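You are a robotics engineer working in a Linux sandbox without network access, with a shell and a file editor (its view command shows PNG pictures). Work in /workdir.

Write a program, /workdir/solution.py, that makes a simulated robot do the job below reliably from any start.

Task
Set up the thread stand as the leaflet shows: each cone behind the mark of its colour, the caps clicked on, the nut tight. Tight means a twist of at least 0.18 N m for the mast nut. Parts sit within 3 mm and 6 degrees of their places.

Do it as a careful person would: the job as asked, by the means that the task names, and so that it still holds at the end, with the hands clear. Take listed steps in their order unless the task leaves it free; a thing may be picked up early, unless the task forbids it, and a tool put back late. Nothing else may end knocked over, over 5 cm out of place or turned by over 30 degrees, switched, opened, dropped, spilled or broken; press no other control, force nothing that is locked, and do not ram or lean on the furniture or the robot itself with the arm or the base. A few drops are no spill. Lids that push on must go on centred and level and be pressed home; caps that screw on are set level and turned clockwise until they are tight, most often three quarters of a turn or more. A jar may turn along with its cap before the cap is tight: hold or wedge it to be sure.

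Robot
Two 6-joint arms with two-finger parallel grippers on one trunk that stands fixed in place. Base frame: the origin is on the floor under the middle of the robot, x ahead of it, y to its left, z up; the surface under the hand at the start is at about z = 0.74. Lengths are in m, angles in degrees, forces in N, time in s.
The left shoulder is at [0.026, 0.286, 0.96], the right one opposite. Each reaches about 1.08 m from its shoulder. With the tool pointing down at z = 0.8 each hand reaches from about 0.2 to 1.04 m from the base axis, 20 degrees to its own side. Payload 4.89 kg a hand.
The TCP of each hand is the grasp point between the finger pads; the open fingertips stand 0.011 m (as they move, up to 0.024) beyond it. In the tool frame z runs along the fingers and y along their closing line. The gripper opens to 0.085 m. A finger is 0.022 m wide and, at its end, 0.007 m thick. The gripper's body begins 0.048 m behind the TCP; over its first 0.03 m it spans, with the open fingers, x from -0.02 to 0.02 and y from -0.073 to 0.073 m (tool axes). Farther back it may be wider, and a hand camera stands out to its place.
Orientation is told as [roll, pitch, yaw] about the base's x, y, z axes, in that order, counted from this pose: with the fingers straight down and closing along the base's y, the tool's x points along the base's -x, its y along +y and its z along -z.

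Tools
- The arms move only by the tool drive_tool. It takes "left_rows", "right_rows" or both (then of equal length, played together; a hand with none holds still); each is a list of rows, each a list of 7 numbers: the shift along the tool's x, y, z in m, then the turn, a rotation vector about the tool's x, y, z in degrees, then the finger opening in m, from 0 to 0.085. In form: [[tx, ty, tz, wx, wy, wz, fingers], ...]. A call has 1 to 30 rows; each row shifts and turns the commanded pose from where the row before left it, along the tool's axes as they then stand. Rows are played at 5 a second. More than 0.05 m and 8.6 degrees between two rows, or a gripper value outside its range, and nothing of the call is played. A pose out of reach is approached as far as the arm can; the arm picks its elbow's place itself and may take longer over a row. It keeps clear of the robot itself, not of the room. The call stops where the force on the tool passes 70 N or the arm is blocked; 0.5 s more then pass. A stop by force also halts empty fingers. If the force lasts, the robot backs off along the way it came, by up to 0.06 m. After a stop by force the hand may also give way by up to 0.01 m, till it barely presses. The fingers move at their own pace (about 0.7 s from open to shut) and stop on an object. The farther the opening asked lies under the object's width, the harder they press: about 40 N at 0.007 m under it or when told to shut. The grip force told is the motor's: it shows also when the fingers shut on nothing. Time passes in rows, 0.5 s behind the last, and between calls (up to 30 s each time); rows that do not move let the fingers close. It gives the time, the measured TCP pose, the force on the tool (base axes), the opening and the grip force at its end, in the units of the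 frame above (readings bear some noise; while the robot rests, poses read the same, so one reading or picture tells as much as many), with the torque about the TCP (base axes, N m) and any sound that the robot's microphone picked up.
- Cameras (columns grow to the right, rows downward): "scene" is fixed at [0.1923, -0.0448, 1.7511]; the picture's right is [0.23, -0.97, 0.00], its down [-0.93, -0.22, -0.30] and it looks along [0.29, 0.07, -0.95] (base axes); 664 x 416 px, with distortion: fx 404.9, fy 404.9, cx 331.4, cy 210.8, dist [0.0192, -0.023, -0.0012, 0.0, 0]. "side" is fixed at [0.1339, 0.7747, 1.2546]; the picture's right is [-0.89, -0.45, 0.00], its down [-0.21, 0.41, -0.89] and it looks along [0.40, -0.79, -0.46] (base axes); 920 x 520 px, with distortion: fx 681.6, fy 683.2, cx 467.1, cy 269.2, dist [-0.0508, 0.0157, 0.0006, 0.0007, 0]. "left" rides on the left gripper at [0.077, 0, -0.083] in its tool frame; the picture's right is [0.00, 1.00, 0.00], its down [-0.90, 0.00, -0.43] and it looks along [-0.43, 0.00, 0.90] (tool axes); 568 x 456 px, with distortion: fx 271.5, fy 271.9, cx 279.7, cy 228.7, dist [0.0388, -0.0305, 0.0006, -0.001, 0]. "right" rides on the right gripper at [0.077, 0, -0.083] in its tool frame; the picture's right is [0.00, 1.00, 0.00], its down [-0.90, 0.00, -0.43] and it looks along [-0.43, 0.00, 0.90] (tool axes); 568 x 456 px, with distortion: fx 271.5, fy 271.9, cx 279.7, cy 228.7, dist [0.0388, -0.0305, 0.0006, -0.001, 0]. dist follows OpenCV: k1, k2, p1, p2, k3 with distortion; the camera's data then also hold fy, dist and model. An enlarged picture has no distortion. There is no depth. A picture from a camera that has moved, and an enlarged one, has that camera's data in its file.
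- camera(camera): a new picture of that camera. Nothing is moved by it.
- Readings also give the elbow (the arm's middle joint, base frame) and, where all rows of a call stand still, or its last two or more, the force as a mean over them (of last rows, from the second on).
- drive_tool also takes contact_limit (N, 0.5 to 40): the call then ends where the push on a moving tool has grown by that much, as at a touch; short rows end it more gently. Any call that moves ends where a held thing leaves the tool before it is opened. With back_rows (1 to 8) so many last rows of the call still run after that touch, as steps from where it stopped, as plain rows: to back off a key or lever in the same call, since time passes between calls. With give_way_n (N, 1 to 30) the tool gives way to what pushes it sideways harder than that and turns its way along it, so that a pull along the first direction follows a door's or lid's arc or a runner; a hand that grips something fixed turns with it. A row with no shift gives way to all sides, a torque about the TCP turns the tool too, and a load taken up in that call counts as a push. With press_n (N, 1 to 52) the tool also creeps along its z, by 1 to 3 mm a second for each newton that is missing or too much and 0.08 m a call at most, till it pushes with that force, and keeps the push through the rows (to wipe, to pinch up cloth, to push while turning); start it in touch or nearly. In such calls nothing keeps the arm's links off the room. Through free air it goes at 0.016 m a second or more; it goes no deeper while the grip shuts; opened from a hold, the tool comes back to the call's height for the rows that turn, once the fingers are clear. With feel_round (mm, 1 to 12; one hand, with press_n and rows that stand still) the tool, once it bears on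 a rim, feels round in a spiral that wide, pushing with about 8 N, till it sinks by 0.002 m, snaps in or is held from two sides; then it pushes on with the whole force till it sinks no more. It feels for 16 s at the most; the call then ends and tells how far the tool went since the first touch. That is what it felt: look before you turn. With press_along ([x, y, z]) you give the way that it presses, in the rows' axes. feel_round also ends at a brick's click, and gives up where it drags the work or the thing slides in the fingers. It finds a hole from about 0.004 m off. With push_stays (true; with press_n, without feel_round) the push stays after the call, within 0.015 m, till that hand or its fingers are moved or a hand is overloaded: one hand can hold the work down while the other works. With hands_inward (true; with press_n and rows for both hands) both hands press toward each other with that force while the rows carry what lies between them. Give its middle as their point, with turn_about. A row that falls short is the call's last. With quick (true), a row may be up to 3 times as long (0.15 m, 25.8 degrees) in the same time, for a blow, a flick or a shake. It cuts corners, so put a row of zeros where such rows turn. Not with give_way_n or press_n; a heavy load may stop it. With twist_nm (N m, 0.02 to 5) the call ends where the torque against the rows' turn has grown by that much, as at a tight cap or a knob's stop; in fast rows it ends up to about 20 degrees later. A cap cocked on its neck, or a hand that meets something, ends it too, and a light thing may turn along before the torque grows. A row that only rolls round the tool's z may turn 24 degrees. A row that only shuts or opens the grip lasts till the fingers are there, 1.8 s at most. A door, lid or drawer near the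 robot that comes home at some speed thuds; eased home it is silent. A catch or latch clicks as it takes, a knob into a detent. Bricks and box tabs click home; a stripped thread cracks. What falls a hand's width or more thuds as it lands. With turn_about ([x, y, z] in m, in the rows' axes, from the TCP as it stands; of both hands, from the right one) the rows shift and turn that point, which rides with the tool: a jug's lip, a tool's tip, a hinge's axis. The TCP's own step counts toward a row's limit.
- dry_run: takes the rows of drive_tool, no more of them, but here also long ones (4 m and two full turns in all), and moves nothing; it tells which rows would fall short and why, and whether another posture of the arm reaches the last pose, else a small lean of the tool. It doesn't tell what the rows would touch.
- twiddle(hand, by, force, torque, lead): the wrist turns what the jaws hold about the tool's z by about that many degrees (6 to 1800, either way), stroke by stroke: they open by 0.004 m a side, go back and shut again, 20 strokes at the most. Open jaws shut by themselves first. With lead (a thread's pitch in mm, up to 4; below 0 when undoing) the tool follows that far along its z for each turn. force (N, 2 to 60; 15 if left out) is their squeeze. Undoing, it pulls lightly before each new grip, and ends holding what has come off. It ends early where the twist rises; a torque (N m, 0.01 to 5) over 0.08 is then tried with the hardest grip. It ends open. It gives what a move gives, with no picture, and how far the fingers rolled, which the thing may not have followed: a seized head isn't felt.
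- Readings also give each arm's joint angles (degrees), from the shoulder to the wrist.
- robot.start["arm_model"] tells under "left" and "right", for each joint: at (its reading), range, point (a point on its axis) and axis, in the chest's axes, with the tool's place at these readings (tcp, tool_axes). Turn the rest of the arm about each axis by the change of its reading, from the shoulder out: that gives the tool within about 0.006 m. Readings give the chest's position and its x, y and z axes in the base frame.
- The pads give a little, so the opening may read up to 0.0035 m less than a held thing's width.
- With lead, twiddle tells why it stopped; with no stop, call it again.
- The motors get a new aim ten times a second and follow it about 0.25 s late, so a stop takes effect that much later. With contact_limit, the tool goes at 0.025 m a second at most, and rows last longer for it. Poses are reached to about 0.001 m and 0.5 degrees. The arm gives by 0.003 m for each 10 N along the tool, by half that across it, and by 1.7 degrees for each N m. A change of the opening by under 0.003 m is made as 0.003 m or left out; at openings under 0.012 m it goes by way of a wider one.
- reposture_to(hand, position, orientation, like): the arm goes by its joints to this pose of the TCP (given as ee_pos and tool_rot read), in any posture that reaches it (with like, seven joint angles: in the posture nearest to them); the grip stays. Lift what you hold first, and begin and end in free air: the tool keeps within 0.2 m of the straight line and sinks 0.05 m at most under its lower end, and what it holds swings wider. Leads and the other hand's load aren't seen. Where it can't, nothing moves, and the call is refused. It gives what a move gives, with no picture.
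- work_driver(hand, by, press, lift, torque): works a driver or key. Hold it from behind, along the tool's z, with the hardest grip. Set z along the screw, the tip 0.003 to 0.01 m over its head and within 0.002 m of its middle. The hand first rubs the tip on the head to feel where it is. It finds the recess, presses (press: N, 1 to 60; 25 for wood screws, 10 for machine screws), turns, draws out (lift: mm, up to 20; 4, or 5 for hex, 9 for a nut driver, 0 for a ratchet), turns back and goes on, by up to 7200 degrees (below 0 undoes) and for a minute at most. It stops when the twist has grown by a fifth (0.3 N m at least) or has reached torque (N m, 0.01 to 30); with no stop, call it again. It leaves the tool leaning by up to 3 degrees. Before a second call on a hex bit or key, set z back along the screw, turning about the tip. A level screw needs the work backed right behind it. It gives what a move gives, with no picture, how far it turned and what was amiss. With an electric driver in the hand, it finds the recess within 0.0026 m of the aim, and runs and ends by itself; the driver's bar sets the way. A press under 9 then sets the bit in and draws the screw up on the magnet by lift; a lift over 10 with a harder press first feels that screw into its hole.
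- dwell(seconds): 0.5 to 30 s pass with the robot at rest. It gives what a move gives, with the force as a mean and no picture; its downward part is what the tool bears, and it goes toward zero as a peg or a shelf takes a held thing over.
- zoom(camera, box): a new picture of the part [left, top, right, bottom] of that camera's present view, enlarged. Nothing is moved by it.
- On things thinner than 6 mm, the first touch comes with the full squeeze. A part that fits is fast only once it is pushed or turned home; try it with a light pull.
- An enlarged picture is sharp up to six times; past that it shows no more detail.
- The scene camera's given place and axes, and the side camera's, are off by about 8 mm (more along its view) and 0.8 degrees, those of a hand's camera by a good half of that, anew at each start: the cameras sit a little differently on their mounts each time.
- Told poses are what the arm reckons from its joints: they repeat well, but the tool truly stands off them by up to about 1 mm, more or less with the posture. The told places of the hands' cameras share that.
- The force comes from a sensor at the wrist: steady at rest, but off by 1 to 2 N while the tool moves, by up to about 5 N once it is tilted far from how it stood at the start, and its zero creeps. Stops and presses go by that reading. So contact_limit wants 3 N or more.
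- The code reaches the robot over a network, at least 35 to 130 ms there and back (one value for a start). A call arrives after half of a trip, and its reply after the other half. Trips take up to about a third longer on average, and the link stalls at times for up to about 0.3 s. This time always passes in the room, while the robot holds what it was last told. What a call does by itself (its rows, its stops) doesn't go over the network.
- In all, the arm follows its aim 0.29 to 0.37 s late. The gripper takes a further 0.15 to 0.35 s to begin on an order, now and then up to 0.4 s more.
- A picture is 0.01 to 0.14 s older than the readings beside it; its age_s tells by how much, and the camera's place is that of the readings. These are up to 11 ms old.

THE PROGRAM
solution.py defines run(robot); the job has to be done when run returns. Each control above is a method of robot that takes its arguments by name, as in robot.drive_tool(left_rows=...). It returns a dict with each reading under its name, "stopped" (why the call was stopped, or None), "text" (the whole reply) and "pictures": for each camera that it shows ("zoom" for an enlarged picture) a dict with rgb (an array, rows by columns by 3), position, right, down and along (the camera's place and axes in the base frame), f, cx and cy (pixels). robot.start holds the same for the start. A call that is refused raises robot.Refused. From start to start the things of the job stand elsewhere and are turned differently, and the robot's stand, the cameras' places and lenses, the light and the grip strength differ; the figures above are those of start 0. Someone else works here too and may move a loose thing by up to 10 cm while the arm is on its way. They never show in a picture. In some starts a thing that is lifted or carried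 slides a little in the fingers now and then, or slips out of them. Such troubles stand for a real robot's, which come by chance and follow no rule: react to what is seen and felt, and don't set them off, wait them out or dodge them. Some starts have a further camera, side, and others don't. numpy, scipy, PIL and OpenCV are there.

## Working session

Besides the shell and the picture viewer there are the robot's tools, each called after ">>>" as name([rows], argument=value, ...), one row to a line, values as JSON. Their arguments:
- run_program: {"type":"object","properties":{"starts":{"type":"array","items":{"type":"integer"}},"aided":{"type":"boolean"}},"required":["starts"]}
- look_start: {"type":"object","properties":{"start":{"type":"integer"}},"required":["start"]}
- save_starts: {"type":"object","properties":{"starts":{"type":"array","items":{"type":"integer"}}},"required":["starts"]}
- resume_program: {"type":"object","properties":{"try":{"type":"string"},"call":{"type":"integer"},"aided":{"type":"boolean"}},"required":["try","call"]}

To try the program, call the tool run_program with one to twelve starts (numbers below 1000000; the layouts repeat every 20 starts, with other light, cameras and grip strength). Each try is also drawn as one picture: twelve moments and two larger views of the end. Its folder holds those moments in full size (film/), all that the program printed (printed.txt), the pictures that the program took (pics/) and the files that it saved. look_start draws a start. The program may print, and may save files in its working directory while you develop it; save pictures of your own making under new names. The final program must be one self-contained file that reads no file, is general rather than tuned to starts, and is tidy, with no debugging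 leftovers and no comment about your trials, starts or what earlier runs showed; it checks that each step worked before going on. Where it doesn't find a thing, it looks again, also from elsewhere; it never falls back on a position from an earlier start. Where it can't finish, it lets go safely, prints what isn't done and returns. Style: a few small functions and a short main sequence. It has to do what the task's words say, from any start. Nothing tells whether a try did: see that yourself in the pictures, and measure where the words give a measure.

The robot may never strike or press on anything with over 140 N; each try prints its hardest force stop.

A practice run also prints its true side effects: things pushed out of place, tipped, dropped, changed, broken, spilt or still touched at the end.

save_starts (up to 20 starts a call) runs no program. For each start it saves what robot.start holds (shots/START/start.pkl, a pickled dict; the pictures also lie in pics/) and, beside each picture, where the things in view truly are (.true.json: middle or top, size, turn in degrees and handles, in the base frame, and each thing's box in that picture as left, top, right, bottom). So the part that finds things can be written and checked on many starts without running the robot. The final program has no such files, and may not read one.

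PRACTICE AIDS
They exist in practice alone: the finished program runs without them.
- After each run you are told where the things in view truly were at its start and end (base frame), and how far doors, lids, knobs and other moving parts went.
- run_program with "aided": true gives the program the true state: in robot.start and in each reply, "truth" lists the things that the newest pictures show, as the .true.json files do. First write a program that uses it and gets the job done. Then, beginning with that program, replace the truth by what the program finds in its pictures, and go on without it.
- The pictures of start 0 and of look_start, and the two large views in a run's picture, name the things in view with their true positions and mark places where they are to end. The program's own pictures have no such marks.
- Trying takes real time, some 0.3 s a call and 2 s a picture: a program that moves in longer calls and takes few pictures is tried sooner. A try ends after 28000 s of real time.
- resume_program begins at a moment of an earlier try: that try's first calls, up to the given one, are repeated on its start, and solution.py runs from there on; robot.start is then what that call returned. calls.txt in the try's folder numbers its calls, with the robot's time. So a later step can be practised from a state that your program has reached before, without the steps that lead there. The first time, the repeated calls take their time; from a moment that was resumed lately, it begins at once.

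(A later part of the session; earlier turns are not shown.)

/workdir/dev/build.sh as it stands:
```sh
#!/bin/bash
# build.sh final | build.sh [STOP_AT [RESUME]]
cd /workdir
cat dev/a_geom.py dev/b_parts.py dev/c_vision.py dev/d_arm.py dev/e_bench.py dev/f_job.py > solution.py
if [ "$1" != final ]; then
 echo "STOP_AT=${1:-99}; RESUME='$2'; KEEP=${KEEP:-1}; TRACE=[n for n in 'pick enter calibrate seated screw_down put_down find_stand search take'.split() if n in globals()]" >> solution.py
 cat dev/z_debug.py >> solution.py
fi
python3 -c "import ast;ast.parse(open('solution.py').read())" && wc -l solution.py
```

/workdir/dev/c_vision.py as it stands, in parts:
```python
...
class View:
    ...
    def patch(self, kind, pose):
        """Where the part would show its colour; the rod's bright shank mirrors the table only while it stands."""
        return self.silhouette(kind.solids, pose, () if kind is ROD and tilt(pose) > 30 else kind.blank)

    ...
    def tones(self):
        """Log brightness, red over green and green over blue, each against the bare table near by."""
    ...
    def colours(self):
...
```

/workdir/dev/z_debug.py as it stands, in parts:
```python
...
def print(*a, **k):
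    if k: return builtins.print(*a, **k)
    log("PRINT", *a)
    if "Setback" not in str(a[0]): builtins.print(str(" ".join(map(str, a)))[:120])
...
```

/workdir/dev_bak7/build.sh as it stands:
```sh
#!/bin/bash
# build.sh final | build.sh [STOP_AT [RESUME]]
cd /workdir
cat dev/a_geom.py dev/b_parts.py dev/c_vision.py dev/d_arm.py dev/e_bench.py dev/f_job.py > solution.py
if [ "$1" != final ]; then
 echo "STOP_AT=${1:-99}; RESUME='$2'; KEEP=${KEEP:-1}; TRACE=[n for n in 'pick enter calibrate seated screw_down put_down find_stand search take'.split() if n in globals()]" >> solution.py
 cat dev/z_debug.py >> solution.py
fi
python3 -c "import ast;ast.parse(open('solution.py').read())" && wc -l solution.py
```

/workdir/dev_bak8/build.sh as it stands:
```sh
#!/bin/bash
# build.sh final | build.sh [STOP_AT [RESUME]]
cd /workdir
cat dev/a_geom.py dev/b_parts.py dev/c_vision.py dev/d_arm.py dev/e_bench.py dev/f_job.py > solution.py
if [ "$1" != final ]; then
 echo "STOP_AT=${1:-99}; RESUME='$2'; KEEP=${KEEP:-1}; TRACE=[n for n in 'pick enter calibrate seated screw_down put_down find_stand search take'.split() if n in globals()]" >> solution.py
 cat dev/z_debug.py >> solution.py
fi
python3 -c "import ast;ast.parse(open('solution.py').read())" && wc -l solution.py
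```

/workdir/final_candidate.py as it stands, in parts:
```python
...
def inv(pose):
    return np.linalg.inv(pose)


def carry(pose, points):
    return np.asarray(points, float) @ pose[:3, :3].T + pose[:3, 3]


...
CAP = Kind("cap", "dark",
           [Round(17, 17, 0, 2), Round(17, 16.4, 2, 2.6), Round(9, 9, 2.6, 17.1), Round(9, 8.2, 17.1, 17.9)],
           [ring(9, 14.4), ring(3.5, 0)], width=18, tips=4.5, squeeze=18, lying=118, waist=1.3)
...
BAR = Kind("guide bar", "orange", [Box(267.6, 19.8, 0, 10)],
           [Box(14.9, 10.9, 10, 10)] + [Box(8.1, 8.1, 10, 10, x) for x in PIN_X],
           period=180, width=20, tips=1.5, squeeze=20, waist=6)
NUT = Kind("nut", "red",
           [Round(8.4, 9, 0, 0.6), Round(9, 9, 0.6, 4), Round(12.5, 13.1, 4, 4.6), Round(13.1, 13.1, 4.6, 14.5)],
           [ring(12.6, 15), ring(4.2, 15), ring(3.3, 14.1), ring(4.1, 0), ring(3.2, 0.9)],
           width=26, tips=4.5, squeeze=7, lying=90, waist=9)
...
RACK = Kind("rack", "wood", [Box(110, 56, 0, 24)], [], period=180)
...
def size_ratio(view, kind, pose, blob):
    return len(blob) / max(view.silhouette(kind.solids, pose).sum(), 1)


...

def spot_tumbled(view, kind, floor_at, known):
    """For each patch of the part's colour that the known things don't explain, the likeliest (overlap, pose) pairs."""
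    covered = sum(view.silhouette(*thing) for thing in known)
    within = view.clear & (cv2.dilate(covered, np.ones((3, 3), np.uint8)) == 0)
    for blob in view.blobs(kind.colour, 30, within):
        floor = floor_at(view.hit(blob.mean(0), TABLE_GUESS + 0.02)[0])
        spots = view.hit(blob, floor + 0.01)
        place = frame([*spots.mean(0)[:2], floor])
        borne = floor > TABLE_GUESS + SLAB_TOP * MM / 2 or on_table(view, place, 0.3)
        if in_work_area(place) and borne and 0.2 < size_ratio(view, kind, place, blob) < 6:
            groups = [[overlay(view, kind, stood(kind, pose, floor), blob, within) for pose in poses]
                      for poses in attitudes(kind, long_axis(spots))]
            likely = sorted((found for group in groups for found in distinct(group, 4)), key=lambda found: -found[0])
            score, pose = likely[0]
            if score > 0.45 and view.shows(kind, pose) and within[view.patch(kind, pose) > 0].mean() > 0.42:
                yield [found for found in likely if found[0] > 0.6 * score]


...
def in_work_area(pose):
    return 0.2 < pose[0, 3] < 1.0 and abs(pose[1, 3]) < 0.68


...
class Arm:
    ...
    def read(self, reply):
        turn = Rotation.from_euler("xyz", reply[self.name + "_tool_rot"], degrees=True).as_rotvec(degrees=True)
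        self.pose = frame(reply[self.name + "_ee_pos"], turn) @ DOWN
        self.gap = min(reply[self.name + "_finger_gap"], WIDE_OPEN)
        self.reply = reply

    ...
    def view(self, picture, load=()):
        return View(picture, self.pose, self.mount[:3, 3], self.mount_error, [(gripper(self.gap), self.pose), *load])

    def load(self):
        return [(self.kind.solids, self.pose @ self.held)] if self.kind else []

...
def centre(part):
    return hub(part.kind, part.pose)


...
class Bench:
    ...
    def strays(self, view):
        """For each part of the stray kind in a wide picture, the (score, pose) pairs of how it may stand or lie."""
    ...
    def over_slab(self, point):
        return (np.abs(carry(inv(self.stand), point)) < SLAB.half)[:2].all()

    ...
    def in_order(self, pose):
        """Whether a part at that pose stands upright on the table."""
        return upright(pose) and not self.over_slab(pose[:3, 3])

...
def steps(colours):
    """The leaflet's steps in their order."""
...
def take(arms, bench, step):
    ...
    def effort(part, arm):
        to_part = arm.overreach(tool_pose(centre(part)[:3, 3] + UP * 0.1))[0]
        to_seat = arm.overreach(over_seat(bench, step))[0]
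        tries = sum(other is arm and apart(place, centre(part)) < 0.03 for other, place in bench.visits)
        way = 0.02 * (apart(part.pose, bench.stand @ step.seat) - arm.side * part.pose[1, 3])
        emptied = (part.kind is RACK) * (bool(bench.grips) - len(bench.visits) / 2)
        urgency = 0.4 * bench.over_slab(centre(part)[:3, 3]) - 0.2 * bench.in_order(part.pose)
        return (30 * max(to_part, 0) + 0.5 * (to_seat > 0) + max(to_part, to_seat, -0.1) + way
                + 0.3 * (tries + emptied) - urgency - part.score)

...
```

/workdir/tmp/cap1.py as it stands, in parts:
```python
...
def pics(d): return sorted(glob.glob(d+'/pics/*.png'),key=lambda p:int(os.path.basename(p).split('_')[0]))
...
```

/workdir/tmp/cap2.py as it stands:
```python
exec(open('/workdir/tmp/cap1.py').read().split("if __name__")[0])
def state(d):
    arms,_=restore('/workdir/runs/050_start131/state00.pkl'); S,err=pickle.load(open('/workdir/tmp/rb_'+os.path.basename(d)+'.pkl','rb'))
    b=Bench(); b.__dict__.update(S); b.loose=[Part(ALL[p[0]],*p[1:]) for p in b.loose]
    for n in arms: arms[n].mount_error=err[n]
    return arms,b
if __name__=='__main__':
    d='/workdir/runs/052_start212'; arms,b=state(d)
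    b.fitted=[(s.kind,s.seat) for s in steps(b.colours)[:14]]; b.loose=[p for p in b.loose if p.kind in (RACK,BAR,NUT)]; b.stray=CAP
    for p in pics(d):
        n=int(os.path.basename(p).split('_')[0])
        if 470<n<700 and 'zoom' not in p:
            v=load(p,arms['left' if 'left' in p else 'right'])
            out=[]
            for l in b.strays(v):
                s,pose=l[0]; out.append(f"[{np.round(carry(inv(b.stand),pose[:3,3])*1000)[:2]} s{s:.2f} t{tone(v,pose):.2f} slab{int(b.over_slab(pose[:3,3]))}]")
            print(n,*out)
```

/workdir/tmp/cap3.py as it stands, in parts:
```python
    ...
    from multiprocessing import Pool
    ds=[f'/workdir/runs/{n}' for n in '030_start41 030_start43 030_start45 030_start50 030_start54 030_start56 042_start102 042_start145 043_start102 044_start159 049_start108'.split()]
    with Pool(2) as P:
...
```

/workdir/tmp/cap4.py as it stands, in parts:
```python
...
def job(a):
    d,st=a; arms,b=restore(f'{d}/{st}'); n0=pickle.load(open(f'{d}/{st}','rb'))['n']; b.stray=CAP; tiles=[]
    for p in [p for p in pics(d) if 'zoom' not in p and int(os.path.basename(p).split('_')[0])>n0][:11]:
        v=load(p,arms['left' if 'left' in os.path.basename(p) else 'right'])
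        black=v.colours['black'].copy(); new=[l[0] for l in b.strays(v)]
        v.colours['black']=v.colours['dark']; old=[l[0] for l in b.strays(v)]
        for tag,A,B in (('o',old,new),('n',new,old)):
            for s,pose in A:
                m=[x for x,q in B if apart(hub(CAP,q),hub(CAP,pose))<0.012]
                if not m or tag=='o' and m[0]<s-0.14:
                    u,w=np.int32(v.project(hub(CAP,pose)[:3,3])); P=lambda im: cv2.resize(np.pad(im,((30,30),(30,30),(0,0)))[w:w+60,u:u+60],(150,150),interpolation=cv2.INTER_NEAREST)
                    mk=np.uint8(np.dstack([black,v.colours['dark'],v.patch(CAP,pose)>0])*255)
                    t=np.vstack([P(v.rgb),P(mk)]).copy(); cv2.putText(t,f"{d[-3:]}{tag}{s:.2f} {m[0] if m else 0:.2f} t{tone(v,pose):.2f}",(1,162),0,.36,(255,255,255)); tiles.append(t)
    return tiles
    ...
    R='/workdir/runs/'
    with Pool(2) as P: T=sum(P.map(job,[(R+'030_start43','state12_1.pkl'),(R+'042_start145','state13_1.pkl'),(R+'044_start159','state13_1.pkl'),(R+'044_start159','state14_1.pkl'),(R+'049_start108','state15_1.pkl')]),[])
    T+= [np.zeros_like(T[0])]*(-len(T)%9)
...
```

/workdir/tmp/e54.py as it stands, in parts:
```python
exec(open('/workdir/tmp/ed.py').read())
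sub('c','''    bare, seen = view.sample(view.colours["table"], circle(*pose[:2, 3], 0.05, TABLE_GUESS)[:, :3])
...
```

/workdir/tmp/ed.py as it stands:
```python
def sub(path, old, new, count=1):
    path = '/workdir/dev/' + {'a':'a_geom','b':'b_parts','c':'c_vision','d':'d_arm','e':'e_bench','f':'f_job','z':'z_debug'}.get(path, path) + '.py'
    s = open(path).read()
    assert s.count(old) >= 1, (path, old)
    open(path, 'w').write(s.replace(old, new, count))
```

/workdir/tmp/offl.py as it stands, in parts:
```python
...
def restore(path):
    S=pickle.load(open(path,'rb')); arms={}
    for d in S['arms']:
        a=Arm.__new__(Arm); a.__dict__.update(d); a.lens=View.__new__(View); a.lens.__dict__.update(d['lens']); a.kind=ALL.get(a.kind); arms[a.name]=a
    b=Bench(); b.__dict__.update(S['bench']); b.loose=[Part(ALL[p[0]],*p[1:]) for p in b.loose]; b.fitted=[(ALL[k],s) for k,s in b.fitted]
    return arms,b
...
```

View /workdir/tmp/m2.png

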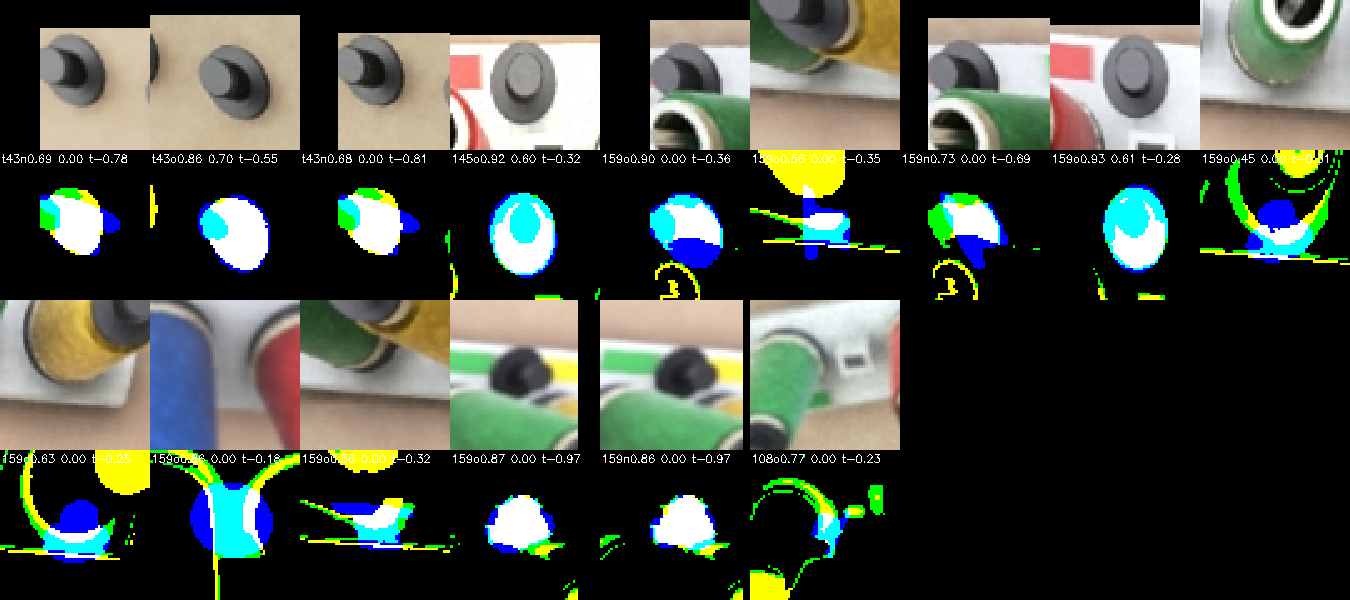

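```bash
cd /workdir; cp dev_bak8/c_vision.py dev/c_vision.py; cat > tmp/cap5.py <<'EOF'
exec(open('/workdir/tmp/cap2.py').read().split("\nif __name__")[0])
def shares(v,b):
    out=[]
    for l in b.strays(v):
        s,pose=l[0]; m=(v.patch(CAP,pose)>0)
        out.append((int(b.over_slab(pose[:3,3])), round(s,2), round(float((v.tones[...,0][m]<-0.3).mean()),2), round(float(((v.tones[...,0]<-0.3)&v.colours['dark'])[m].sum()/max(v.colours['dark'][m].sum(),1)),2), tuple(np.int32(carry(inv(b.stand),pose[:3,3])*1000)[:2].tolist())))
    return out
def job(a):
    d,st=a
    if st:
        arms,b=restore(f'{d}/{st}'); n0=pickle.load(open(f'{d}/{st}','rb'))['n']; cnt=11
    else:
        arms,b=state(d); b.fitted=[(s.kind,s.seat) for s in steps(b.colours)[:14]]; b.loose=[p for p in b.loose if p.kind in (RACK,BAR,NUT)]; n0=470; cnt=66
    b.stray=CAP; R=[]
    for p in [p for p in pics(d) if 'zoom' not in p and int(os.path.basename(p).split('_')[0])>n0][:cnt]:
        R+=shares(load(p,arms['left' if 'left' in os.path.basename(p) else 'right']),b)
    return d[-3:],'table min',min([r[3] for r in R if not r[0]],default=None),'slab',[(r[1],r[3],r[4]) for r in R if r[0]]
if __name__=='__main__':
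    from multiprocessing import Pool
    R='/workdir/runs/'
    with Pool(2) as P:
        for r in P.imap(job,[(R+'052_start212',None),(R+'030_start43','state12_1.pkl'),(R+'042_start145','state13_1.pkl'),(R+'044_start159','state13_1.pkl'),(R+'044_start159','state14_1.pkl'),(R+'049_start108','state15_1.pkl'),(R+'043_start102','state13_1.pkl')]): print(*r)
EOF
OMP_NUM_THREADS=1 OPENBLAS_NUM_THREADS=1 python3 tmp/cap5.py | sed 's/np.float64//g'
```

```text
212 table min 0.82 slab [((0.82), 0.22, (-87, -2)), ((0.94), 0.08, (-89, 4)), ((0.85), 0.11, (-77, 13)), ((0.91), 0.13, (-90, 5)), ((0.95), 0.09, (-89, 3)), ((0.91), 0.14, (-86, 0))]
t43 table min 0.83 slab []
145 table min 1.0 slab [((0.95), 0.91, (12, -26)), ((0.79), 0.59, (-2, -23)), ((0.92), 0.56, (12, -22)), ((0.96), 0.89, (10, -26)), ((0.97), 0.89, (11, -26)), ((0.83), 0.95, (21, -22))]
159 table min 0.9 slab [((0.95), 0.9, (8, -26)), ((0.9), 0.57, (9, -27)), ((0.56), 0.56, (-65, 34)), ((0.93), 0.44, (6, -23)), ((0.45), 0.52, (-57, 38)), ((0.63), 0.41, (-127, 39)), ((0.94), 0.9, (8, -27)), ((0.93), 0.87, (8, -28))]
159 table min 0.98 slab [((0.86), 0.28, (87, 7)), ((0.84), 0.86, (-97, -27)), ((0.56), 0.53, (-72, 29)), ((0.9), 0.94, (-87, -30)), ((0.87), 0.93, (-89, -28))]
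108 table min 1.0 slab [((0.74), 0.77, (101, -24)), ((0.77), 0.84, (88, -3)), ((0.78), 0.86, (87, 4)), ((0.77), 0.25, (-16, -10))]
102 table min 0.9 slab [((0.97), 0.9, (10, -26)), ((0.63), 0.53, (-64, 31)), ((0.96), 0.91, (9, -25)), ((0.96), 0.9, (9, -25))]
```

```bash
cd /workdir; cat > tmp/e.py <<'EOF'
exec(open('/workdir/tmp/ed.py').read())
sub('c', '''def spot_tumbled(view, kind, floor_at, known):
''', '''def blackish(view, blob):
    """Whether a good part of a dark patch is black, as on a cap and unlike shade on the slab."""
    return np.mean(view.tones[blob[:, 1], blob[:, 0], 0] < -0.3) > 0.35


def spot_tumbled(view, kind, floor_at, known):
''')
sub('c', '''        if in_work_area(place) and borne and 0.2 < size_ratio(view, kind, place, blob) < 6:
''', '''        alike = 0.2 < size_ratio(view, kind, place, blob) < 6 and (kind is not CAP or blackish(view, blob))
        if in_work_area(place) and borne and alike:
''')
sub('f', '''        urgency = 0.4 * bench.over_slab(centre(part)[:3, 3]) - 0.2 * bench.in_order(part.pose)
''', '''        blocking = part.kind is not CAP and bench.over_slab(centre(part)[:3, 3])
        urgency = 0.4 * blocking - 0.2 * bench.in_order(part.pose)
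''')
EOF
python3 tmp/e.py; OMP_NUM_THREADS=1 OPENBLAS_NUM_THREADS=1 python3 tmp/cap5.py | sed 's/np.float64//g'; dev/build.sh final; awk 'length>120{print FILENAME": "FNR}' solution.py; diff final_candidate.py solution.py
```

```text
212 table min 0.82 slab []
t43 table min 0.83 slab []
145 table min 1.0 slab [((0.95), 0.91, (12, -26)), ((0.79), 0.59, (-2, -23)), ((0.92), 0.56, (12, -22)), ((0.96), 0.89, (10, -26)), ((0.97), 0.89, (11, -26)), ((0.83), 0.95, (21, -22))]
159 table min 0.9 slab [((0.95), 0.9, (8, -26)), ((0.9), 0.57, (9, -27)), ((0.56), 0.56, (-65, 34)), ((0.93), 0.44, (6, -23)), ((0.45), 0.52, (-57, 38)), ((0.63), 0.41, (-127, 39)), ((0.94), 0.9, (8, -27)), ((0.93), 0.87, (8, -28))]
159 table min 0.98 slab [((0.84), 0.86, (-97, -27)), ((0.56), 0.53, (-72, 29)), ((0.9), 0.94, (-87, -30)), ((0.87), 0.93, (-89, -28))]
108 table min 1.0 slab [((0.74), 0.77, (101, -24)), ((0.77), 0.84, (88, -3)), ((0.78), 0.86, (87, 4))]
102 table min 0.9 slab [((0.97), 0.9, (10, -26)), ((0.96), 0.91, (9, -25)), ((0.96), 0.9, (9, -25))]
1860 solution.py
535a536,540
> def blackish(view, blob):
>     """Whether a good part of a dark patch is black, as on a cap and unlike shade on the slab."""
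>     return np.mean(view.tones[blob[:, 1], blob[:, 0], 0] < -0.3) > 0.35
> 
> 
545c550,551
<         if in_work_area(place) and borne and 0.2 < size_ratio(view, kind, place, blob) < 6:
---
>         alike = 0.2 < size_ratio(view, kind, place, blob) < 6 and (kind is not CAP or blackish(view, blob))
>         if in_work_area(place) and borne and alike:
1755c1761,1762
<         urgency = 0.4 * bench.over_slab(centre(part)[:3, 3]) - 0.2 * bench.in_order(part.pose)
---
>         blocking = part.kind is not CAP and bench.over_slab(centre(part)[:3, 3])
>         urgency = 0.4 * blocking - 0.2 * bench.in_order(part.pose)
```

>>> run_program(starts=[212,220,221,224,227,228,230,232,233,236,237,239])

```text
start 212: the program ran to its end; ended at 907 s after 576 calls; force stops 0; side effects: none; picture: runs/053_start212/film.png
truly, at the start (base frame, m): thread stand base middle [0.699, -0.034, 0.801], turned 77.0 degrees; cone cushion middle [0.561, -0.152, 0.744], turned 50.0 degrees; cone holder middle [0.675, 0.387, 0.758], turned 3.0 degrees; thread cone middle [0.741, 0.19, 0.782], turned 5.0 degrees; cone cushion middle [0.452, 0.193, 0.744], turned 46.0 degrees; cone holder middle [0.43, 0.367, 0.758], turned -112.0 degrees; thread cone middle [0.578, 0.195, 0.782], turned -68.0 degrees; cone cushion middle [0.387, -0.165, 0.744], turned -41.0 degrees; cone holder middle [0.848, 0.221, 0.758], turned -31.0 degrees; thread cone middle [0.719, 0.274, 0.782], turned -106.0 degrees; cone cushion middle [0.559, -0.44, 0.744], turned -45.0 degrees; cone holder middle [0.421, 0.098, 0.758], turned 1.0 degrees; thread cone middle [0.602, 0.3, 0.782], turned -90.0 degrees; mast foot middle [0.66, -0.26, 0.795], turned -90.0 degrees; mast rod middle [0.66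, -0.32, 0.802], turned -90.0 degrees; thread guide bar middle [0.488, -0.038, 0.745], turned -88.0 degrees
truly, at the end (base frame, m): thread stand base middle [0.699, -0.032, 0.801], turned 77.0 degrees; cone cushion middle [0.679, -0.081, 0.758], turned 122.0 degrees; cone holder middle [0.704, 0.02, 0.781], turned -96.0 degrees; thread cone middle [0.663, -0.15, 0.805], turned 82.0 degrees; cone cushion middle [0.704, 0.02, 0.758], turned -59.0 degrees; cone holder middle [0.719, 0.089, 0.781], turned 141.0 degrees; thread cone middle [0.679, -0.081, 0.805], turned 6.0 degrees; cone cushion middle [0.719, 0.088, 0.758], turned 102.0 degrees; cone holder middle [0.679, -0.081, 0.781], turned 50.0 degrees; thread cone middle [0.704, 0.02, 0.805], turned 152.0 degrees; cone cushion middle [0.663, -0.15, 0.758], turned 32.0 degrees; cone holder middle [0.663, -0.15, 0.781], turned 78.0 degrees; thread cone middle [0.719, 0.089, 0.805], turned 166.0 degrees; mast foot middle [0.691, -0.031, 0.805], turned 76.0 degrees; mast rod middle [0.691, -0.031, 0.892], turned 75.0 degrees; thread guide bar middle [0.691, -0.031, 0.933], turned 78.0 degrees
Setback: the cushion left the fingers
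The thread stand is set up.

start 220: the program ran to its end; ended at 937 s after 599 calls; force stops 0; side effects: none; picture: runs/053_start220/film.png
truly, at the start (base frame, m): thread stand base middle [0.608, -0.043, 0.801], turned -88.0 degrees; cone cushion middle [0.439, 0.239, 0.744], turned -77.0 degrees; cone holder middle [0.432, -0.094, 0.758], turned 77.0 degrees; thread cone middle [0.718, 0.184, 0.782], turned 179.0 degrees; cone cushion middle [0.42, -0.277, 0.744], turned -156.0 degrees; cone holder middle [0.65, 0.431, 0.758], turned -27.0 degrees; thread cone middle [0.631, 0.182, 0.782], turned -88.0 degrees; cone cushion middle [0.506, 0.142, 0.744], turned 145.0 degrees; cone holder middle [0.549, 0.336, 0.758], turned -59.0 degrees; thread cone middle [0.839, 0.259, 0.782], turned -104.0 degrees; cone cushion middle [0.49, 0.055, 0.744], turned 93.0 degrees; cone holder middle [0.54, 0.241, 0.758], turned 50.0 degrees; thread cone middle [0.636, 0.28, 0.782], turned -71.0 degrees; mast foot middle [0.659, -0.25, 0.795], turned -86.0 degrees; mast rod middle [0.663, -0.31, 0.802], turned -86.0 degrees; thread guide bar middle [0.71, -0.068, 0.745], turned 99.0 degrees
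truly, at the end (base frame, m): thread stand base middle [0.608, -0.043, 0.801], turned -88.0 degrees; cone cushion middle [0.615, 0.009, 0.758], turned -160.0 degrees; cone holder middle [0.618, -0.095, 0.781], turned 163.0 degrees; thread cone middle [0.613, 0.08, 0.805], turned 90.0 degrees; cone cushion middle [0.62, -0.164, 0.758], turned -67.0 degrees; cone holder middle [0.613, 0.079, 0.781], turned -113.0 degrees; thread cone middle [0.614, 0.01, 0.805], turned -176.0 degrees; cone cushion middle [0.613, 0.079, 0.758], turned 48.0 degrees; cone holder middle [0.62, -0.165, 0.781], turned 23.0 degrees; thread cone middle [0.618, -0.095, 0.805], turned -12.0 degrees; cone cushion middle [0.618, -0.095, 0.758], turned -172.0 degrees; cone holder middle [0.615, 0.01, 0.781], turned -39.0 degrees; thread cone middle [0.619, -0.165, 0.805], turned 20.0 degrees; mast foot middle [0.617, -0.043, 0.805], turned -89.0 degrees; mast rod middle [0.617, -0.043, 0.892], turned -90.0 degrees; thread guide bar middle [0.617, -0.043, 0.933], turned 93.0 degrees
Setback: the fingers missed the cap
Setback: the cap missed the pin
The thread stand is set up.

start 221: the program ran to its end; ended at 873 s after 575 calls; force stops 0; side effects: none; picture: runs/053_start221/film.png
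truly, at the start (base frame, m): thread stand base middle [0.522, 0.02, 0.801], turned -90.0 degrees; cone cushion middle [0.351, 0.342, 0.744], turned -3.0 degrees; cone holder middle [0.415, 0.263, 0.758], turned -8.0 degrees; thread cone middle [0.645, 0.252, 0.782], turned -105.0 degrees; cone cushion middle [0.416, 0.066, 0.744], turned -100.0 degrees; cone holder middle [0.438, -0.064, 0.758], turned 165.0 degrees; thread cone middle [0.52, 0.25, 0.782], turned -78.0 degrees; cone cushion middle [0.647, 0.14, 0.744], turned -145.0 degrees; cone holder middle [0.715, 0.328, 0.758], turned 127.0 degrees; thread cone middle [0.637, 0.367, 0.782], turned -120.0 degrees; cone cushion middle [0.343, -0.176, 0.744], turned -108.0 degrees; cone holder middle [0.439, 0.145, 0.758], turned -5.0 degrees; thread cone middle [0.462, 0.367, 0.782], turned -73.0 degrees; mast foot middle [0.555, -0.203, 0.795], turned -85.0 degrees; mast rod middle [0.561, -0.262, 0.802], turned -85.0 degrees; thread guide bar middle [0.332, 0.019, 0.745], turned -83.0 degrees
truly, at the end (base frame, m): thread stand base middle [0.522, 0.02, 0.801], turned -90.0 degrees; cone cushion middle [0.53, -0.102, 0.758], turned 86.0 degrees; cone holder middle [0.53, -0.102, 0.781], turned 79.0 degrees; thread cone middle [0.53, 0.143, 0.805], turned 164.0 degrees; cone cushion middle [0.53, 0.072, 0.758], turned 158.0 degrees; cone holder middle [0.53, -0.031, 0.781], turned -112.0 degrees; thread cone middle [0.529, 0.073, 0.805], turned -167.0 degrees; cone cushion middle [0.53, 0.142, 0.758], turned 134.0 degrees; cone holder middle [0.53, 0.143, 0.781], turned 36.0 degrees; thread cone middle [0.53, -0.032, 0.805], turned -22.0 degrees; cone cushion middle [0.53, -0.032, 0.758], turned -10.0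 degrees; cone holder middle [0.53, 0.073, 0.781], turned -96.0 degrees; thread cone middle [0.531, -0.102, 0.805], turned 17.0 degrees; mast foot middle [0.53, 0.02, 0.805], turned -90.0 degrees; mast rod middle [0.53, 0.02, 0.892], turned -92.0 degrees; thread guide bar middle [0.53, 0.02, 0.933], turned -89.0 degrees
Setback: the nut left the fingers
The thread stand is set up.

start 224: the program ran to its end; ended at 973 s after 595 calls; force stops 0; side effects: none; picture: runs/053_start224/film.png
truly, at the start (base frame, m): thread stand base middle [0.561, 0.061, 0.801], turned -92.0 degrees; cone cushion middle [0.451, 0.156, 0.744], turned 104.0 degrees; cone holder middle [0.789, 0.424, 0.758], turned -30.0 degrees; thread cone middle [0.667, 0.296, 0.782], turned -90.0 degrees; cone cushion middle [0.712, 0.21, 0.744], turned -164.0 degrees; cone holder middle [0.861, 0.309, 0.758], turned 88.0 degrees; thread cone middle [0.486, 0.271, 0.782], turned -85.0 degrees; cone cushion middle [0.461, -0.03, 0.744], turned -12.0 degrees; cone holder middle [0.659, 0.121, 0.758], turned 123.0 degrees; thread cone middle [0.659, 0.38, 0.782], turned -90.0 degrees; cone cushion middle [0.434, -0.314, 0.744], turned 137.0 degrees; cone holder middle [0.385, 0.461, 0.758], turned 54.0 degrees; thread cone middle [0.589, 0.301, 0.782], turned -1.0 degrees; mast foot middle [0.609, -0.153, 0.795], turned -90.0 degrees; mast rod middle [0.609, -0.213, 0.802], turned -90.0 degrees; thread guide bar middle [0.369, -0.071, 0.745], turned 87.0 degrees
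truly, at the end (base frame, m): thread stand base middle [0.561, 0.061, 0.801], turned -92.0 degrees; cone cushion middle [0.571, 0.112, 0.758], turned 13.0 degrees; cone holder middle [0.574, 0.182, 0.781], turned -119.0 degrees; thread cone middle [0.575, 0.183, 0.805], turned 178.0 degrees; cone cushion middle [0.573, 0.183, 0.758], turned 119.0 degrees; cone holder middle [0.571, 0.113, 0.781], turned -75.0 degrees; thread cone middle [0.571, 0.113, 0.805], turned -40.0 degrees; cone cushion middle [0.568, 0.009, 0.758], turned 70.0 degrees; cone holder middle [0.568, 0.008, 0.781], turned -133.0 degrees; thread cone middle [0.567, 0.008, 0.805], turned -2.0 degrees; cone cushion middle [0.565, -0.061, 0.758], turned -140.0 degrees; cone holder middle [0.565, -0.062, 0.781], turned 149.0 degrees; thread cone middle [0.565, -0.061, 0.805], turned 101.0 degrees; mast foot middle [0.569, 0.061, 0.805], turned 87.0 degrees; mast rod middle [0.569, 0.061, 0.892], turned 86.0 degrees; thread guide bar middle [0.569, 0.061, 0.933], turned -90.0 degrees
Setback: the green cone left the fingers
The thread stand is set up.

start 227: the program ran to its end; ended at 897 s after 573 calls; force stops 0; side effects: none; picture: runs/053_start227/film.png
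truly, at the start (base frame, m): thread stand base middle [0.582, -0.058, 0.801], turned -90.0 degrees; cone cushion middle [0.45, -0.077, 0.744], turned 4.0 degrees; cone holder middle [0.542, 0.401, 0.758], turned 129.0 degrees; thread cone middle [0.694, 0.13, 0.782], turned -107.0 degrees; cone cushion middle [0.707, -0.067, 0.744], turned -60.0 degrees; cone holder middle [0.43, 0.031, 0.758], turned 21.0 degrees; thread cone middle [0.599, 0.164, 0.782], turned -117.0 degrees; cone cushion middle [0.386, -0.382, 0.744], turned 108.0 degrees; cone holder middle [0.474, 0.156, 0.758], turned -164.0 degrees; thread cone middle [0.72, 0.272, 0.782], turned -91.0 degrees; cone cushion middle [0.46, -0.167, 0.744], turned -87.0 degrees; cone holder middle [0.44, 0.284, 0.758], turned -137.0 degrees; thread cone middle [0.593, 0.287, 0.782], turned -94.0 degrees; mast foot middle [0.615, -0.285, 0.795], turned -96.0 degrees; mast rod middle [0.609, -0.345, 0.802], turned -96.0 degrees; thread guide bar middle [0.358, -0.061, 0.745], turned -85.0 degrees
truly, at the end (base frame, m): thread stand base middle [0.582, -0.058, 0.801], turned -90.0 degrees; cone cushion middle [0.591, -0.11, 0.758], turned 92.0 degrees; cone holder middle [0.59, -0.006, 0.781], turned 38.0 degrees; thread cone middle [0.59, 0.063, 0.805], turned 164.0 degrees; cone cushion middle [0.59, -0.006, 0.758], turned -151.0 degrees; cone holder middle [0.591, -0.18, 0.781], turned 114.0 degrees; thread cone middle [0.59, -0.006, 0.805], turned 153.0 degrees; cone cushion middle [0.591, -0.18, 0.758], turned -166.0 degrees; cone holder middle [0.59, 0.064, 0.781], turned 113.0 degrees; thread cone middle [0.591, -0.111, 0.805], turned -1.0 degrees; cone cushion middle [0.589, 0.064, 0.758], turned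 -176.0 degrees; cone holder middle [0.591, -0.111, 0.781], turned -46.0 degrees; thread cone middle [0.591, -0.181, 0.805], turned -4.0 degrees; mast foot middle [0.591, -0.058, 0.805], turned 89.0 degrees; mast rod middle [0.59, -0.058, 0.892], turned 88.0 degrees; thread guide bar middle [0.59, -0.058, 0.933], turned -88.0 degrees
Setback: the cushion missed the pin
Setback: no cushion where it seemed to be
The thread stand is set up.

start 228: the program ran to its end; ended at 987 s after 633 calls; force stops 0; side effects: none; picture: runs/053_start228/film.png
truly, at the start (base frame, m): thread stand base middle [0.61, -0.047, 0.801], turned 103.0 degrees; cone cushion middle [0.384, 0.331, 0.744], turned 98.0 degrees; cone holder middle [0.397, 0.188, 0.758], turned -15.0 degrees; thread cone middle [0.69, 0.2, 0.782], turned -94.0 degrees; cone cushion middle [0.483, 0.008, 0.744], turned -97.0 degrees; cone holder middle [0.474, 0.216, 0.758], turned 164.0 degrees; thread cone middle [0.469, 0.124, 0.782], turned -113.0 degrees; cone cushion middle [0.48, -0.075, 0.744], turned -90.0 degrees; cone holder middle [0.565, 0.315, 0.758], turned 18.0 degrees; thread cone middle [0.79, 0.207, 0.782], turned -57.0 degrees; cone cushion middle [0.427, -0.401, 0.744], turned -7.0 degrees; cone holder middle [0.636, 0.406, 0.758], turned 158.0 degrees; thread cone middle [0.591, 0.236, 0.782], turned -93.0 degrees; mast foot middle [0.603, -0.301, 0.795], turned -82.0 degrees; mast rod middle [0.612, -0.36, 0.802], turned -82.0 degrees; thread guide bar middle [0.416, -0.08, 0.745], turned 94.0 degrees
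truly, at the end (base frame, m): thread stand base middle [0.61, -0.047, 0.801], turned 103.0 degrees; cone cushion middle [0.575, 0.07, 0.758], turned 24.0 degrees; cone holder middle [0.591, 0.002, 0.781], turned -104.0 degrees; thread cone middle [0.628, -0.168, 0.805], turned 8.0 degrees; cone cushion middle [0.614, -0.099, 0.758], turned 2.0 degrees; cone holder middle [0.575, 0.071, 0.781], turned 38.0 degrees; thread cone middle [0.614, -0.099, 0.805], turned -47.0 degrees; cone cushion middle [0.63, -0.168, 0.758], turned -17.0 degrees; cone holder middle [0.629, -0.168, 0.781], turned 153.0 degrees; thread cone middle [0.59, 0.003, 0.805], turned -134.0 degrees; cone cushion middle [0.591, 0.002, 0.758], turned -87.0 degrees; cone holder middle [0.614, -0.1, 0.781], turned -100.0 degrees; thread cone middle [0.575, 0.072, 0.805], turned -170.0 degrees; mast foot middle [0.602, -0.049, 0.805], turned 102.0 degrees; mast rod middle [0.602, -0.049, 0.892], turned 101.0 degrees; thread guide bar middle [0.602, -0.049, 0.933], turned -76.0 degrees
Setback: the green cone left the fingers
Setback: no nut where it seemed to be
The thread stand is set up.

start 230: the program ran to its end; ended at 871 s after 553 calls; force stops 0; side effects: none; picture: runs/053_start230/film.png
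truly, at the start (base frame, m): thread stand base middle [0.478, 0.01, 0.801], turned 174.0 degrees; cone cushion middle [0.389, 0.189, 0.744], turned -171.0 degrees; cone holder middle [0.398, 0.114, 0.758], turned 143.0 degrees; thread cone middle [0.662, 0.192, 0.782], turned -86.0 degrees; cone cushion middle [0.599, -0.166, 0.744], turned -90.0 degrees; cone holder middle [0.382, 0.361, 0.758], turned -42.0 degrees; thread cone middle [0.553, 0.134, 0.782], turned -94.0 degrees; cone cushion middle [0.425, -0.13, 0.744], turned -85.0 degrees; cone holder middle [0.722, 0.366, 0.758], turned 174.0 degrees; thread cone middle [0.639, 0.279, 0.782], turned -106.0 degrees; cone cushion middle [0.628, -0.393, 0.744], turned -87.0 degrees; cone holder middle [0.66, 0.108, 0.758], turned -13.0 degrees; thread cone middle [0.556, 0.311, 0.782], turned -111.0 degrees; mast foot middle [0.554, -0.257, 0.795], turned -88.0 degrees; mast rod middle [0.556, -0.317, 0.802], turned -88.0 degrees; thread guide bar middle [0.329, -0.237, 0.745], turned -99.0 degrees
truly, at the end (base frame, m): thread stand base middle [0.478, 0.01, 0.801], turned 174.0 degrees; cone cushion middle [0.426, 0.007, 0.758], turned -144.0 degrees; cone holder middle [0.599, -0.011, 0.781], turned -176.0 degrees; thread cone middle [0.599, -0.011, 0.805], turned 29.0 degrees; cone cushion middle [0.356, 0.016, 0.758], turned -96.0 degrees; cone holder middle [0.529, -0.004, 0.781], turned 2.0 degrees; thread cone middle [0.529, -0.004, 0.805], turned -55.0 degrees; cone cushion middle [0.53, -0.004, 0.758], turned -44.0 degrees; cone holder middle [0.356, 0.016, 0.781], turned 165.0 degrees; thread cone middle [0.426, 0.008, 0.805], turned -112.0 degrees; cone cushion middle [0.599, -0.011, 0.758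], turned -47.0 degrees; cone holder middle [0.426, 0.008, 0.781], turned -19.0 degrees; thread cone middle [0.355, 0.016, 0.805], turned -117.0 degrees; mast foot middle [0.478, 0.002, 0.805], turned -7.0 degrees; mast rod middle [0.477, 0.002, 0.892], turned -8.0 degrees; thread guide bar middle [0.477, 0.002, 0.933], turned 175.0 degrees
Setback: no holder where it seemed to be
The thread stand is set up.

start 232: the program ran to its end; ended at 1056 s after 694 calls; force stops 0; side effects: none; picture: runs/053_start232/film.png
truly, at the start (base frame, m): thread stand base middle [0.699, -0.034, 0.801], turned 77.0 degrees; cone cushion middle [0.561, -0.152, 0.744], turned 50.0 degrees; cone holder middle [0.675, 0.387, 0.758], turned 3.0 degrees; thread cone middle [0.741, 0.19, 0.782], turned 5.0 degrees; cone cushion middle [0.452, 0.193, 0.744], turned 46.0 degrees; cone holder middle [0.43, 0.367, 0.758], turned -112.0 degrees; thread cone middle [0.578, 0.195, 0.782], turned -68.0 degrees; cone cushion middle [0.387, -0.165, 0.744], turned -41.0 degrees; cone holder middle [0.848, 0.221, 0.758], turned -31.0 degrees; thread cone middle [0.719, 0.274, 0.782], turned -106.0 degrees; cone cushion middle [0.559, -0.44, 0.744], turned -45.0 degrees; cone holder middle [0.421, 0.098, 0.758], turned 1.0 degrees; thread cone middle [0.602, 0.3, 0.782], turned -90.0 degrees; mast foot middle [0.66, -0.26, 0.795], turned -90.0 degrees; mast rod middle [0.66, -0.32, 0.802], turned -90.0 degrees; thread guide bar middle [0.488, -0.038, 0.745], turned -88.0 degrees
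truly, at the end (base frame, m): thread stand base middle [0.699, -0.033, 0.801], turned 77.0 degrees; cone cushion middle [0.679, -0.082, 0.758], turned 123.0 degrees; cone holder middle [0.704, 0.019, 0.781], turned -83.0 degrees; thread cone middle [0.664, -0.15, 0.805], turned 82.0 degrees; cone cushion middle [0.703, 0.019, 0.758], turned -59.0 degrees; cone holder middle [0.68, -0.082, 0.781], turned -36.0 degrees; thread cone middle [0.68, -0.083, 0.805], turned 6.0 degrees; cone cushion middle [0.72, 0.087, 0.758], turned -152.0 degrees; cone holder middle [0.663, -0.15, 0.781], turned 56.0 degrees; thread cone middle [0.704, 0.02, 0.805], turned 151.0 degrees; cone cushion middle [0.663, -0.15, 0.758], turned 32.0 degrees; cone holder middle [0.72, 0.087, 0.781], turned -96.0 degrees; thread cone middle [0.719, 0.087, 0.805], turned 142.0 degrees; mast foot middle [0.692, -0.032, 0.805], turned -104.0 degrees; mast rod middle [0.691, -0.031, 0.892], turned -106.0 degrees; thread guide bar middle [0.691, -0.031, 0.933], turned 78.0 degrees
Setback: the blue cone left the fingers
The thread stand is set up.

start 233: the program ran to its end; ended at 849 s after 523 calls; force stops 0; side effects: none; picture: runs/053_start233/film.png
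truly, at the start (base frame, m): thread stand base middle [0.671, 0.012, 0.801], turned -88.0 degrees; cone cushion middle [0.571, 0.121, 0.744], turned 162.0 degrees; cone holder middle [0.565, 0.226, 0.758], turned -170.0 degrees; thread cone middle [0.767, 0.227, 0.782], turned -88.0 degrees; cone cushion middle [0.483, 0.224, 0.744], turned -39.0 degrees; cone holder middle [0.685, 0.404, 0.758], turned -153.0 degrees; thread cone middle [0.634, 0.221, 0.782], turned 164.0 degrees; cone cushion middle [0.765, -0.017, 0.744], turned -86.0 degrees; cone holder middle [0.781, 0.138, 0.758], turned 131.0 degrees; thread cone middle [0.768, 0.32, 0.782], turned -85.0 degrees; cone cushion middle [0.492, -0.203, 0.744], turned -3.0 degrees; cone holder middle [0.512, 0.358, 0.758], turned -179.0 degrees; thread cone middle [0.651, 0.333, 0.782], turned -100.0 degrees; mast foot middle [0.711, -0.195, 0.795], turned -94.0 degrees; mast rod middle [0.707, -0.255, 0.802], turned -94.0 degrees; thread guide bar middle [0.476, -0.007, 0.745], turned 106.0 degrees
truly, at the end (base frame, m): thread stand base middle [0.671, 0.012, 0.801], turned -88.0 degrees; cone cushion middle [0.675, 0.134, 0.758], turned 81.0 degrees; cone holder middle [0.678, 0.064, 0.781], turned 105.0 degrees; thread cone middle [0.676, 0.135, 0.805], turned -176.0 degrees; cone cushion middle [0.677, 0.064, 0.758], turned -131.0 degrees; thread cone middle [0.678, 0.064, 0.805], turned 91.0 degrees; cone cushion middle [0.683, -0.11, 0.758], turned 19.0 degrees; cone holder middle [0.676, 0.134, 0.781], turned 68.0 degrees; thread cone middle [0.68, -0.041, 0.805], turned 7.0 degrees; cone cushion middle [0.681, -0.041, 0.758], turned 87.0 degrees; cone holder middle [0.683, -0.11, 0.781], turned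 -88.0 degrees; thread cone middle [0.683, -0.11, 0.805], turned -9.0 degrees; mast foot middle [0.679, 0.012, 0.805], turned 90.0 degrees; mast rod middle [0.679, 0.012, 0.892], turned 90.0 degrees; thread guide bar middle [0.678, 0.012, 0.933], turned 93.0 degrees; spool cap middle [0.676, 0.134, 0.858], turned 48.0 degrees
The thread stand is set up.

start 236: the program ran to its end; ended at 824 s after 532 calls; force stops 0; side effects: none; picture: runs/053_start236/film.png
truly, at the start (base frame, m): thread stand base middle [0.527, -0.082, 0.801], turned -90.0 degrees; cone cushion middle [0.41, -0.027, 0.744], turned 99.0 degrees; cone holder middle [0.655, 0.034, 0.758], turned 63.0 degrees; thread cone middle [0.638, 0.127, 0.782], turned -5.0 degrees; cone cushion middle [0.322, -0.15, 0.744], turned 145.0 degrees; cone holder middle [0.537, 0.34, 0.758], turned -138.0 degrees; thread cone middle [0.561, 0.15, 0.782], turned -85.0 degrees; cone cushion middle [0.624, -0.084, 0.744], turned -18.0 degrees; cone holder middle [0.469, 0.319, 0.758], turned -73.0 degrees; thread cone middle [0.627, 0.223, 0.782], turned -93.0 degrees; cone cushion middle [0.37, -0.466, 0.744], turned -15.0 degrees; cone holder middle [0.789, 0.176, 0.758], turned 3.0 degrees; thread cone middle [0.514, 0.23, 0.782], turned -97.0 degrees; mast foot middle [0.559, -0.355, 0.795], turned -81.0 degrees; mast rod middle [0.568, -0.415, 0.802], turned -81.0 degrees; thread guide bar middle [0.376, 0.161, 0.745], turned -108.0 degrees
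truly, at the end (base frame, m): thread stand base middle [0.527, -0.082, 0.801], turned -90.0 degrees; cone cushion middle [0.535, -0.134, 0.758], turned -164.0 degrees; cone holder middle [0.535, -0.135, 0.781], turned -176.0 degrees; thread cone middle [0.533, 0.041, 0.805], turned -95.0 degrees; cone cushion middle [0.535, -0.03, 0.758], turned 54.0 degrees; cone holder middle [0.536, -0.204, 0.781], turned -48.0 degrees; thread cone middle [0.534, -0.029, 0.805], turned -172.0 degrees; cone cushion middle [0.534, 0.04, 0.758], turned -101.0 degrees; cone holder middle [0.534, -0.03, 0.781], turned -154.0 degrees; thread cone middle [0.535, -0.135, 0.805], turned -3.0 degrees; cone cushion middle [0.536, -0.204, 0.758], turned 75.0 degrees; cone holder middle [0.534, 0.04, 0.781], turned -86.0 degrees; thread cone middle [0.535, -0.204, 0.805], turned -7.0 degrees; mast foot middle [0.535, -0.082, 0.805], turned -90.0 degrees; mast rod middle [0.535, -0.082, 0.892], turned -92.0 degrees; thread guide bar middle [0.535, -0.082, 0.933], turned 92.0 degrees
The thread stand is set up.

start 237: the program ran to its end; ended at 877 s after 547 calls; force stops 0; side effects: none; picture: runs/053_start237/film.png
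truly, at the start (base frame, m): thread stand base middle [0.522, -0.13, 0.801], turned -90.0 degrees; cone cushion middle [0.596, 0.24, 0.744], turned 81.0 degrees; cone holder middle [0.666, -0.077, 0.758], turned 163.0 degrees; thread cone middle [0.635, 0.112, 0.782], turned -89.0 degrees; cone cushion middle [0.423, -0.001, 0.744], turned -168.0 degrees; cone holder middle [0.608, 0.029, 0.758], turned 5.0 degrees; thread cone middle [0.53, 0.091, 0.782], turned -84.0 degrees; cone cushion middle [0.385, -0.187, 0.744], turned 66.0 degrees; cone holder middle [0.417, -0.1, 0.758], turned -34.0 degrees; thread cone middle [0.716, 0.15, 0.782], turned -79.0 degrees; cone cushion middle [0.343, -0.305, 0.744], turned -41.0 degrees; cone holder middle [0.426, 0.163, 0.758], turned 73.0 degrees; thread cone middle [0.517, 0.174, 0.782], turned -86.0 degrees; mast foot middle [0.548, -0.357, 0.795], turned -92.0 degrees; mast rod middle [0.546, -0.417, 0.802], turned -92.0 degrees; thread guide bar middle [0.335, 0.01, 0.745], turned -81.0 degrees
truly, at the end (base frame, m): thread stand base middle [0.522, -0.13, 0.801], turned -90.0 degrees; cone cushion middle [0.53, -0.182, 0.758], turned 167.0 degrees; cone holder middle [0.53, -0.252, 0.781], turned -112.0 degrees; thread cone middle [0.53, -0.007, 0.805], turned -180.0 degrees; cone cushion middle [0.53, -0.078, 0.758], turned 109.0 degrees; cone holder middle [0.53, -0.078, 0.781], turned -21.0 degrees; thread cone middle [0.53, -0.078, 0.805], turned -174.0 degrees; cone cushion middle [0.53, -0.008, 0.758], turned -20.0 degrees; cone holder middle [0.53, -0.008, 0.781], turned -122.0 degrees; thread cone middle [0.53, -0.183, 0.805], turned 12.0 degrees; cone cushion middle [0.53, -0.252, 0.758], turned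 42.0 degrees; cone holder middle [0.53, -0.182, 0.781], turned 156.0 degrees; thread cone middle [0.53, -0.251, 0.805], turned 4.0 degrees; mast foot middle [0.53, -0.13, 0.805], turned 89.0 degrees; mast rod middle [0.53, -0.129, 0.892], turned 88.0 degrees; thread guide bar middle [0.53, -0.129, 0.933], turned -89.0 degrees
Setback: the cap missed the pin
The thread stand is set up.

start 239: the program ran to its end; ended at 897 s after 609 calls; force stops 0; side effects: none; picture: runs/053_start239/film.png
truly, at the start (base frame, m): thread stand base middle [0.475, -0.039, 0.801], turned -95.0 degrees; cone cushion middle [0.313, 0.277, 0.744], turned 14.0 degrees; cone holder middle [0.28, 0.155, 0.758], turned -131.0 degrees; thread cone middle [0.603, 0.201, 0.782], turned 134.0 degrees; cone cushion middle [0.367, 0.102, 0.744], turned -90.0 degrees; cone holder middle [0.62, 0.391, 0.758], turned -68.0 degrees; thread cone middle [0.446, 0.182, 0.782], turned -76.0 degrees; cone cushion middle [0.591, -0.064, 0.744], turned -83.0 degrees; cone holder middle [0.352, 0.352, 0.758], turned 60.0 degrees; thread cone middle [0.586, 0.291, 0.782], turned -90.0 degrees; cone cushion middle [0.451, -0.453, 0.744], turned -173.0 degrees; cone holder middle [0.616, 0.047, 0.758], turned 2.0 degrees; thread cone middle [0.484, 0.297, 0.782], turned -89.0 degrees; mast foot middle [0.495, -0.279, 0.795], turned -82.0 degrees; mast rod middle [0.504, -0.338, 0.802], turned -82.0 degrees; thread guide bar middle [0.267, -0.089, 0.745], turned -87.0 degrees
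truly, at the end (base frame, m): thread stand base middle [0.475, -0.038, 0.801], turned -95.0 degrees; cone cushion middle [0.473, -0.16, 0.758], turned 101.0 degrees; cone holder middle [0.488, 0.013, 0.781], turned 135.0 degrees; thread cone middle [0.494, 0.083, 0.805], turned 39.0 degrees; cone cushion middle [0.494, 0.083, 0.758], turned 173.0 degrees; cone holder middle [0.494, 0.083, 0.781], turned -163.0 degrees; thread cone middle [0.488, 0.014, 0.805], turned -171.0 degrees; cone cushion middle [0.479, -0.091, 0.758], turned 13.0 degrees; cone holder middle [0.479, -0.091, 0.781], turned 153.0 degrees; thread cone middle [0.478, -0.091, 0.805], turned -6.0 degrees; cone cushion middle [0.488, 0.013, 0.758], turned 97.0 degrees; cone holder middle [0.473, -0.16, 0.781], turned 93.0 degrees; thread cone middle [0.473, -0.161, 0.805], turned -4.0 degrees; mast foot middle [0.483, -0.039, 0.805], turned -96.0 degrees; mast rod middle [0.483, -0.039, 0.892], turned -97.0 degrees; thread guide bar middle [0.483, -0.04, 0.933], turned -93.0 degrees
Setback: no holder where it seemed to be
Setback: the cap missed the pin
The thread stand is set up.
```

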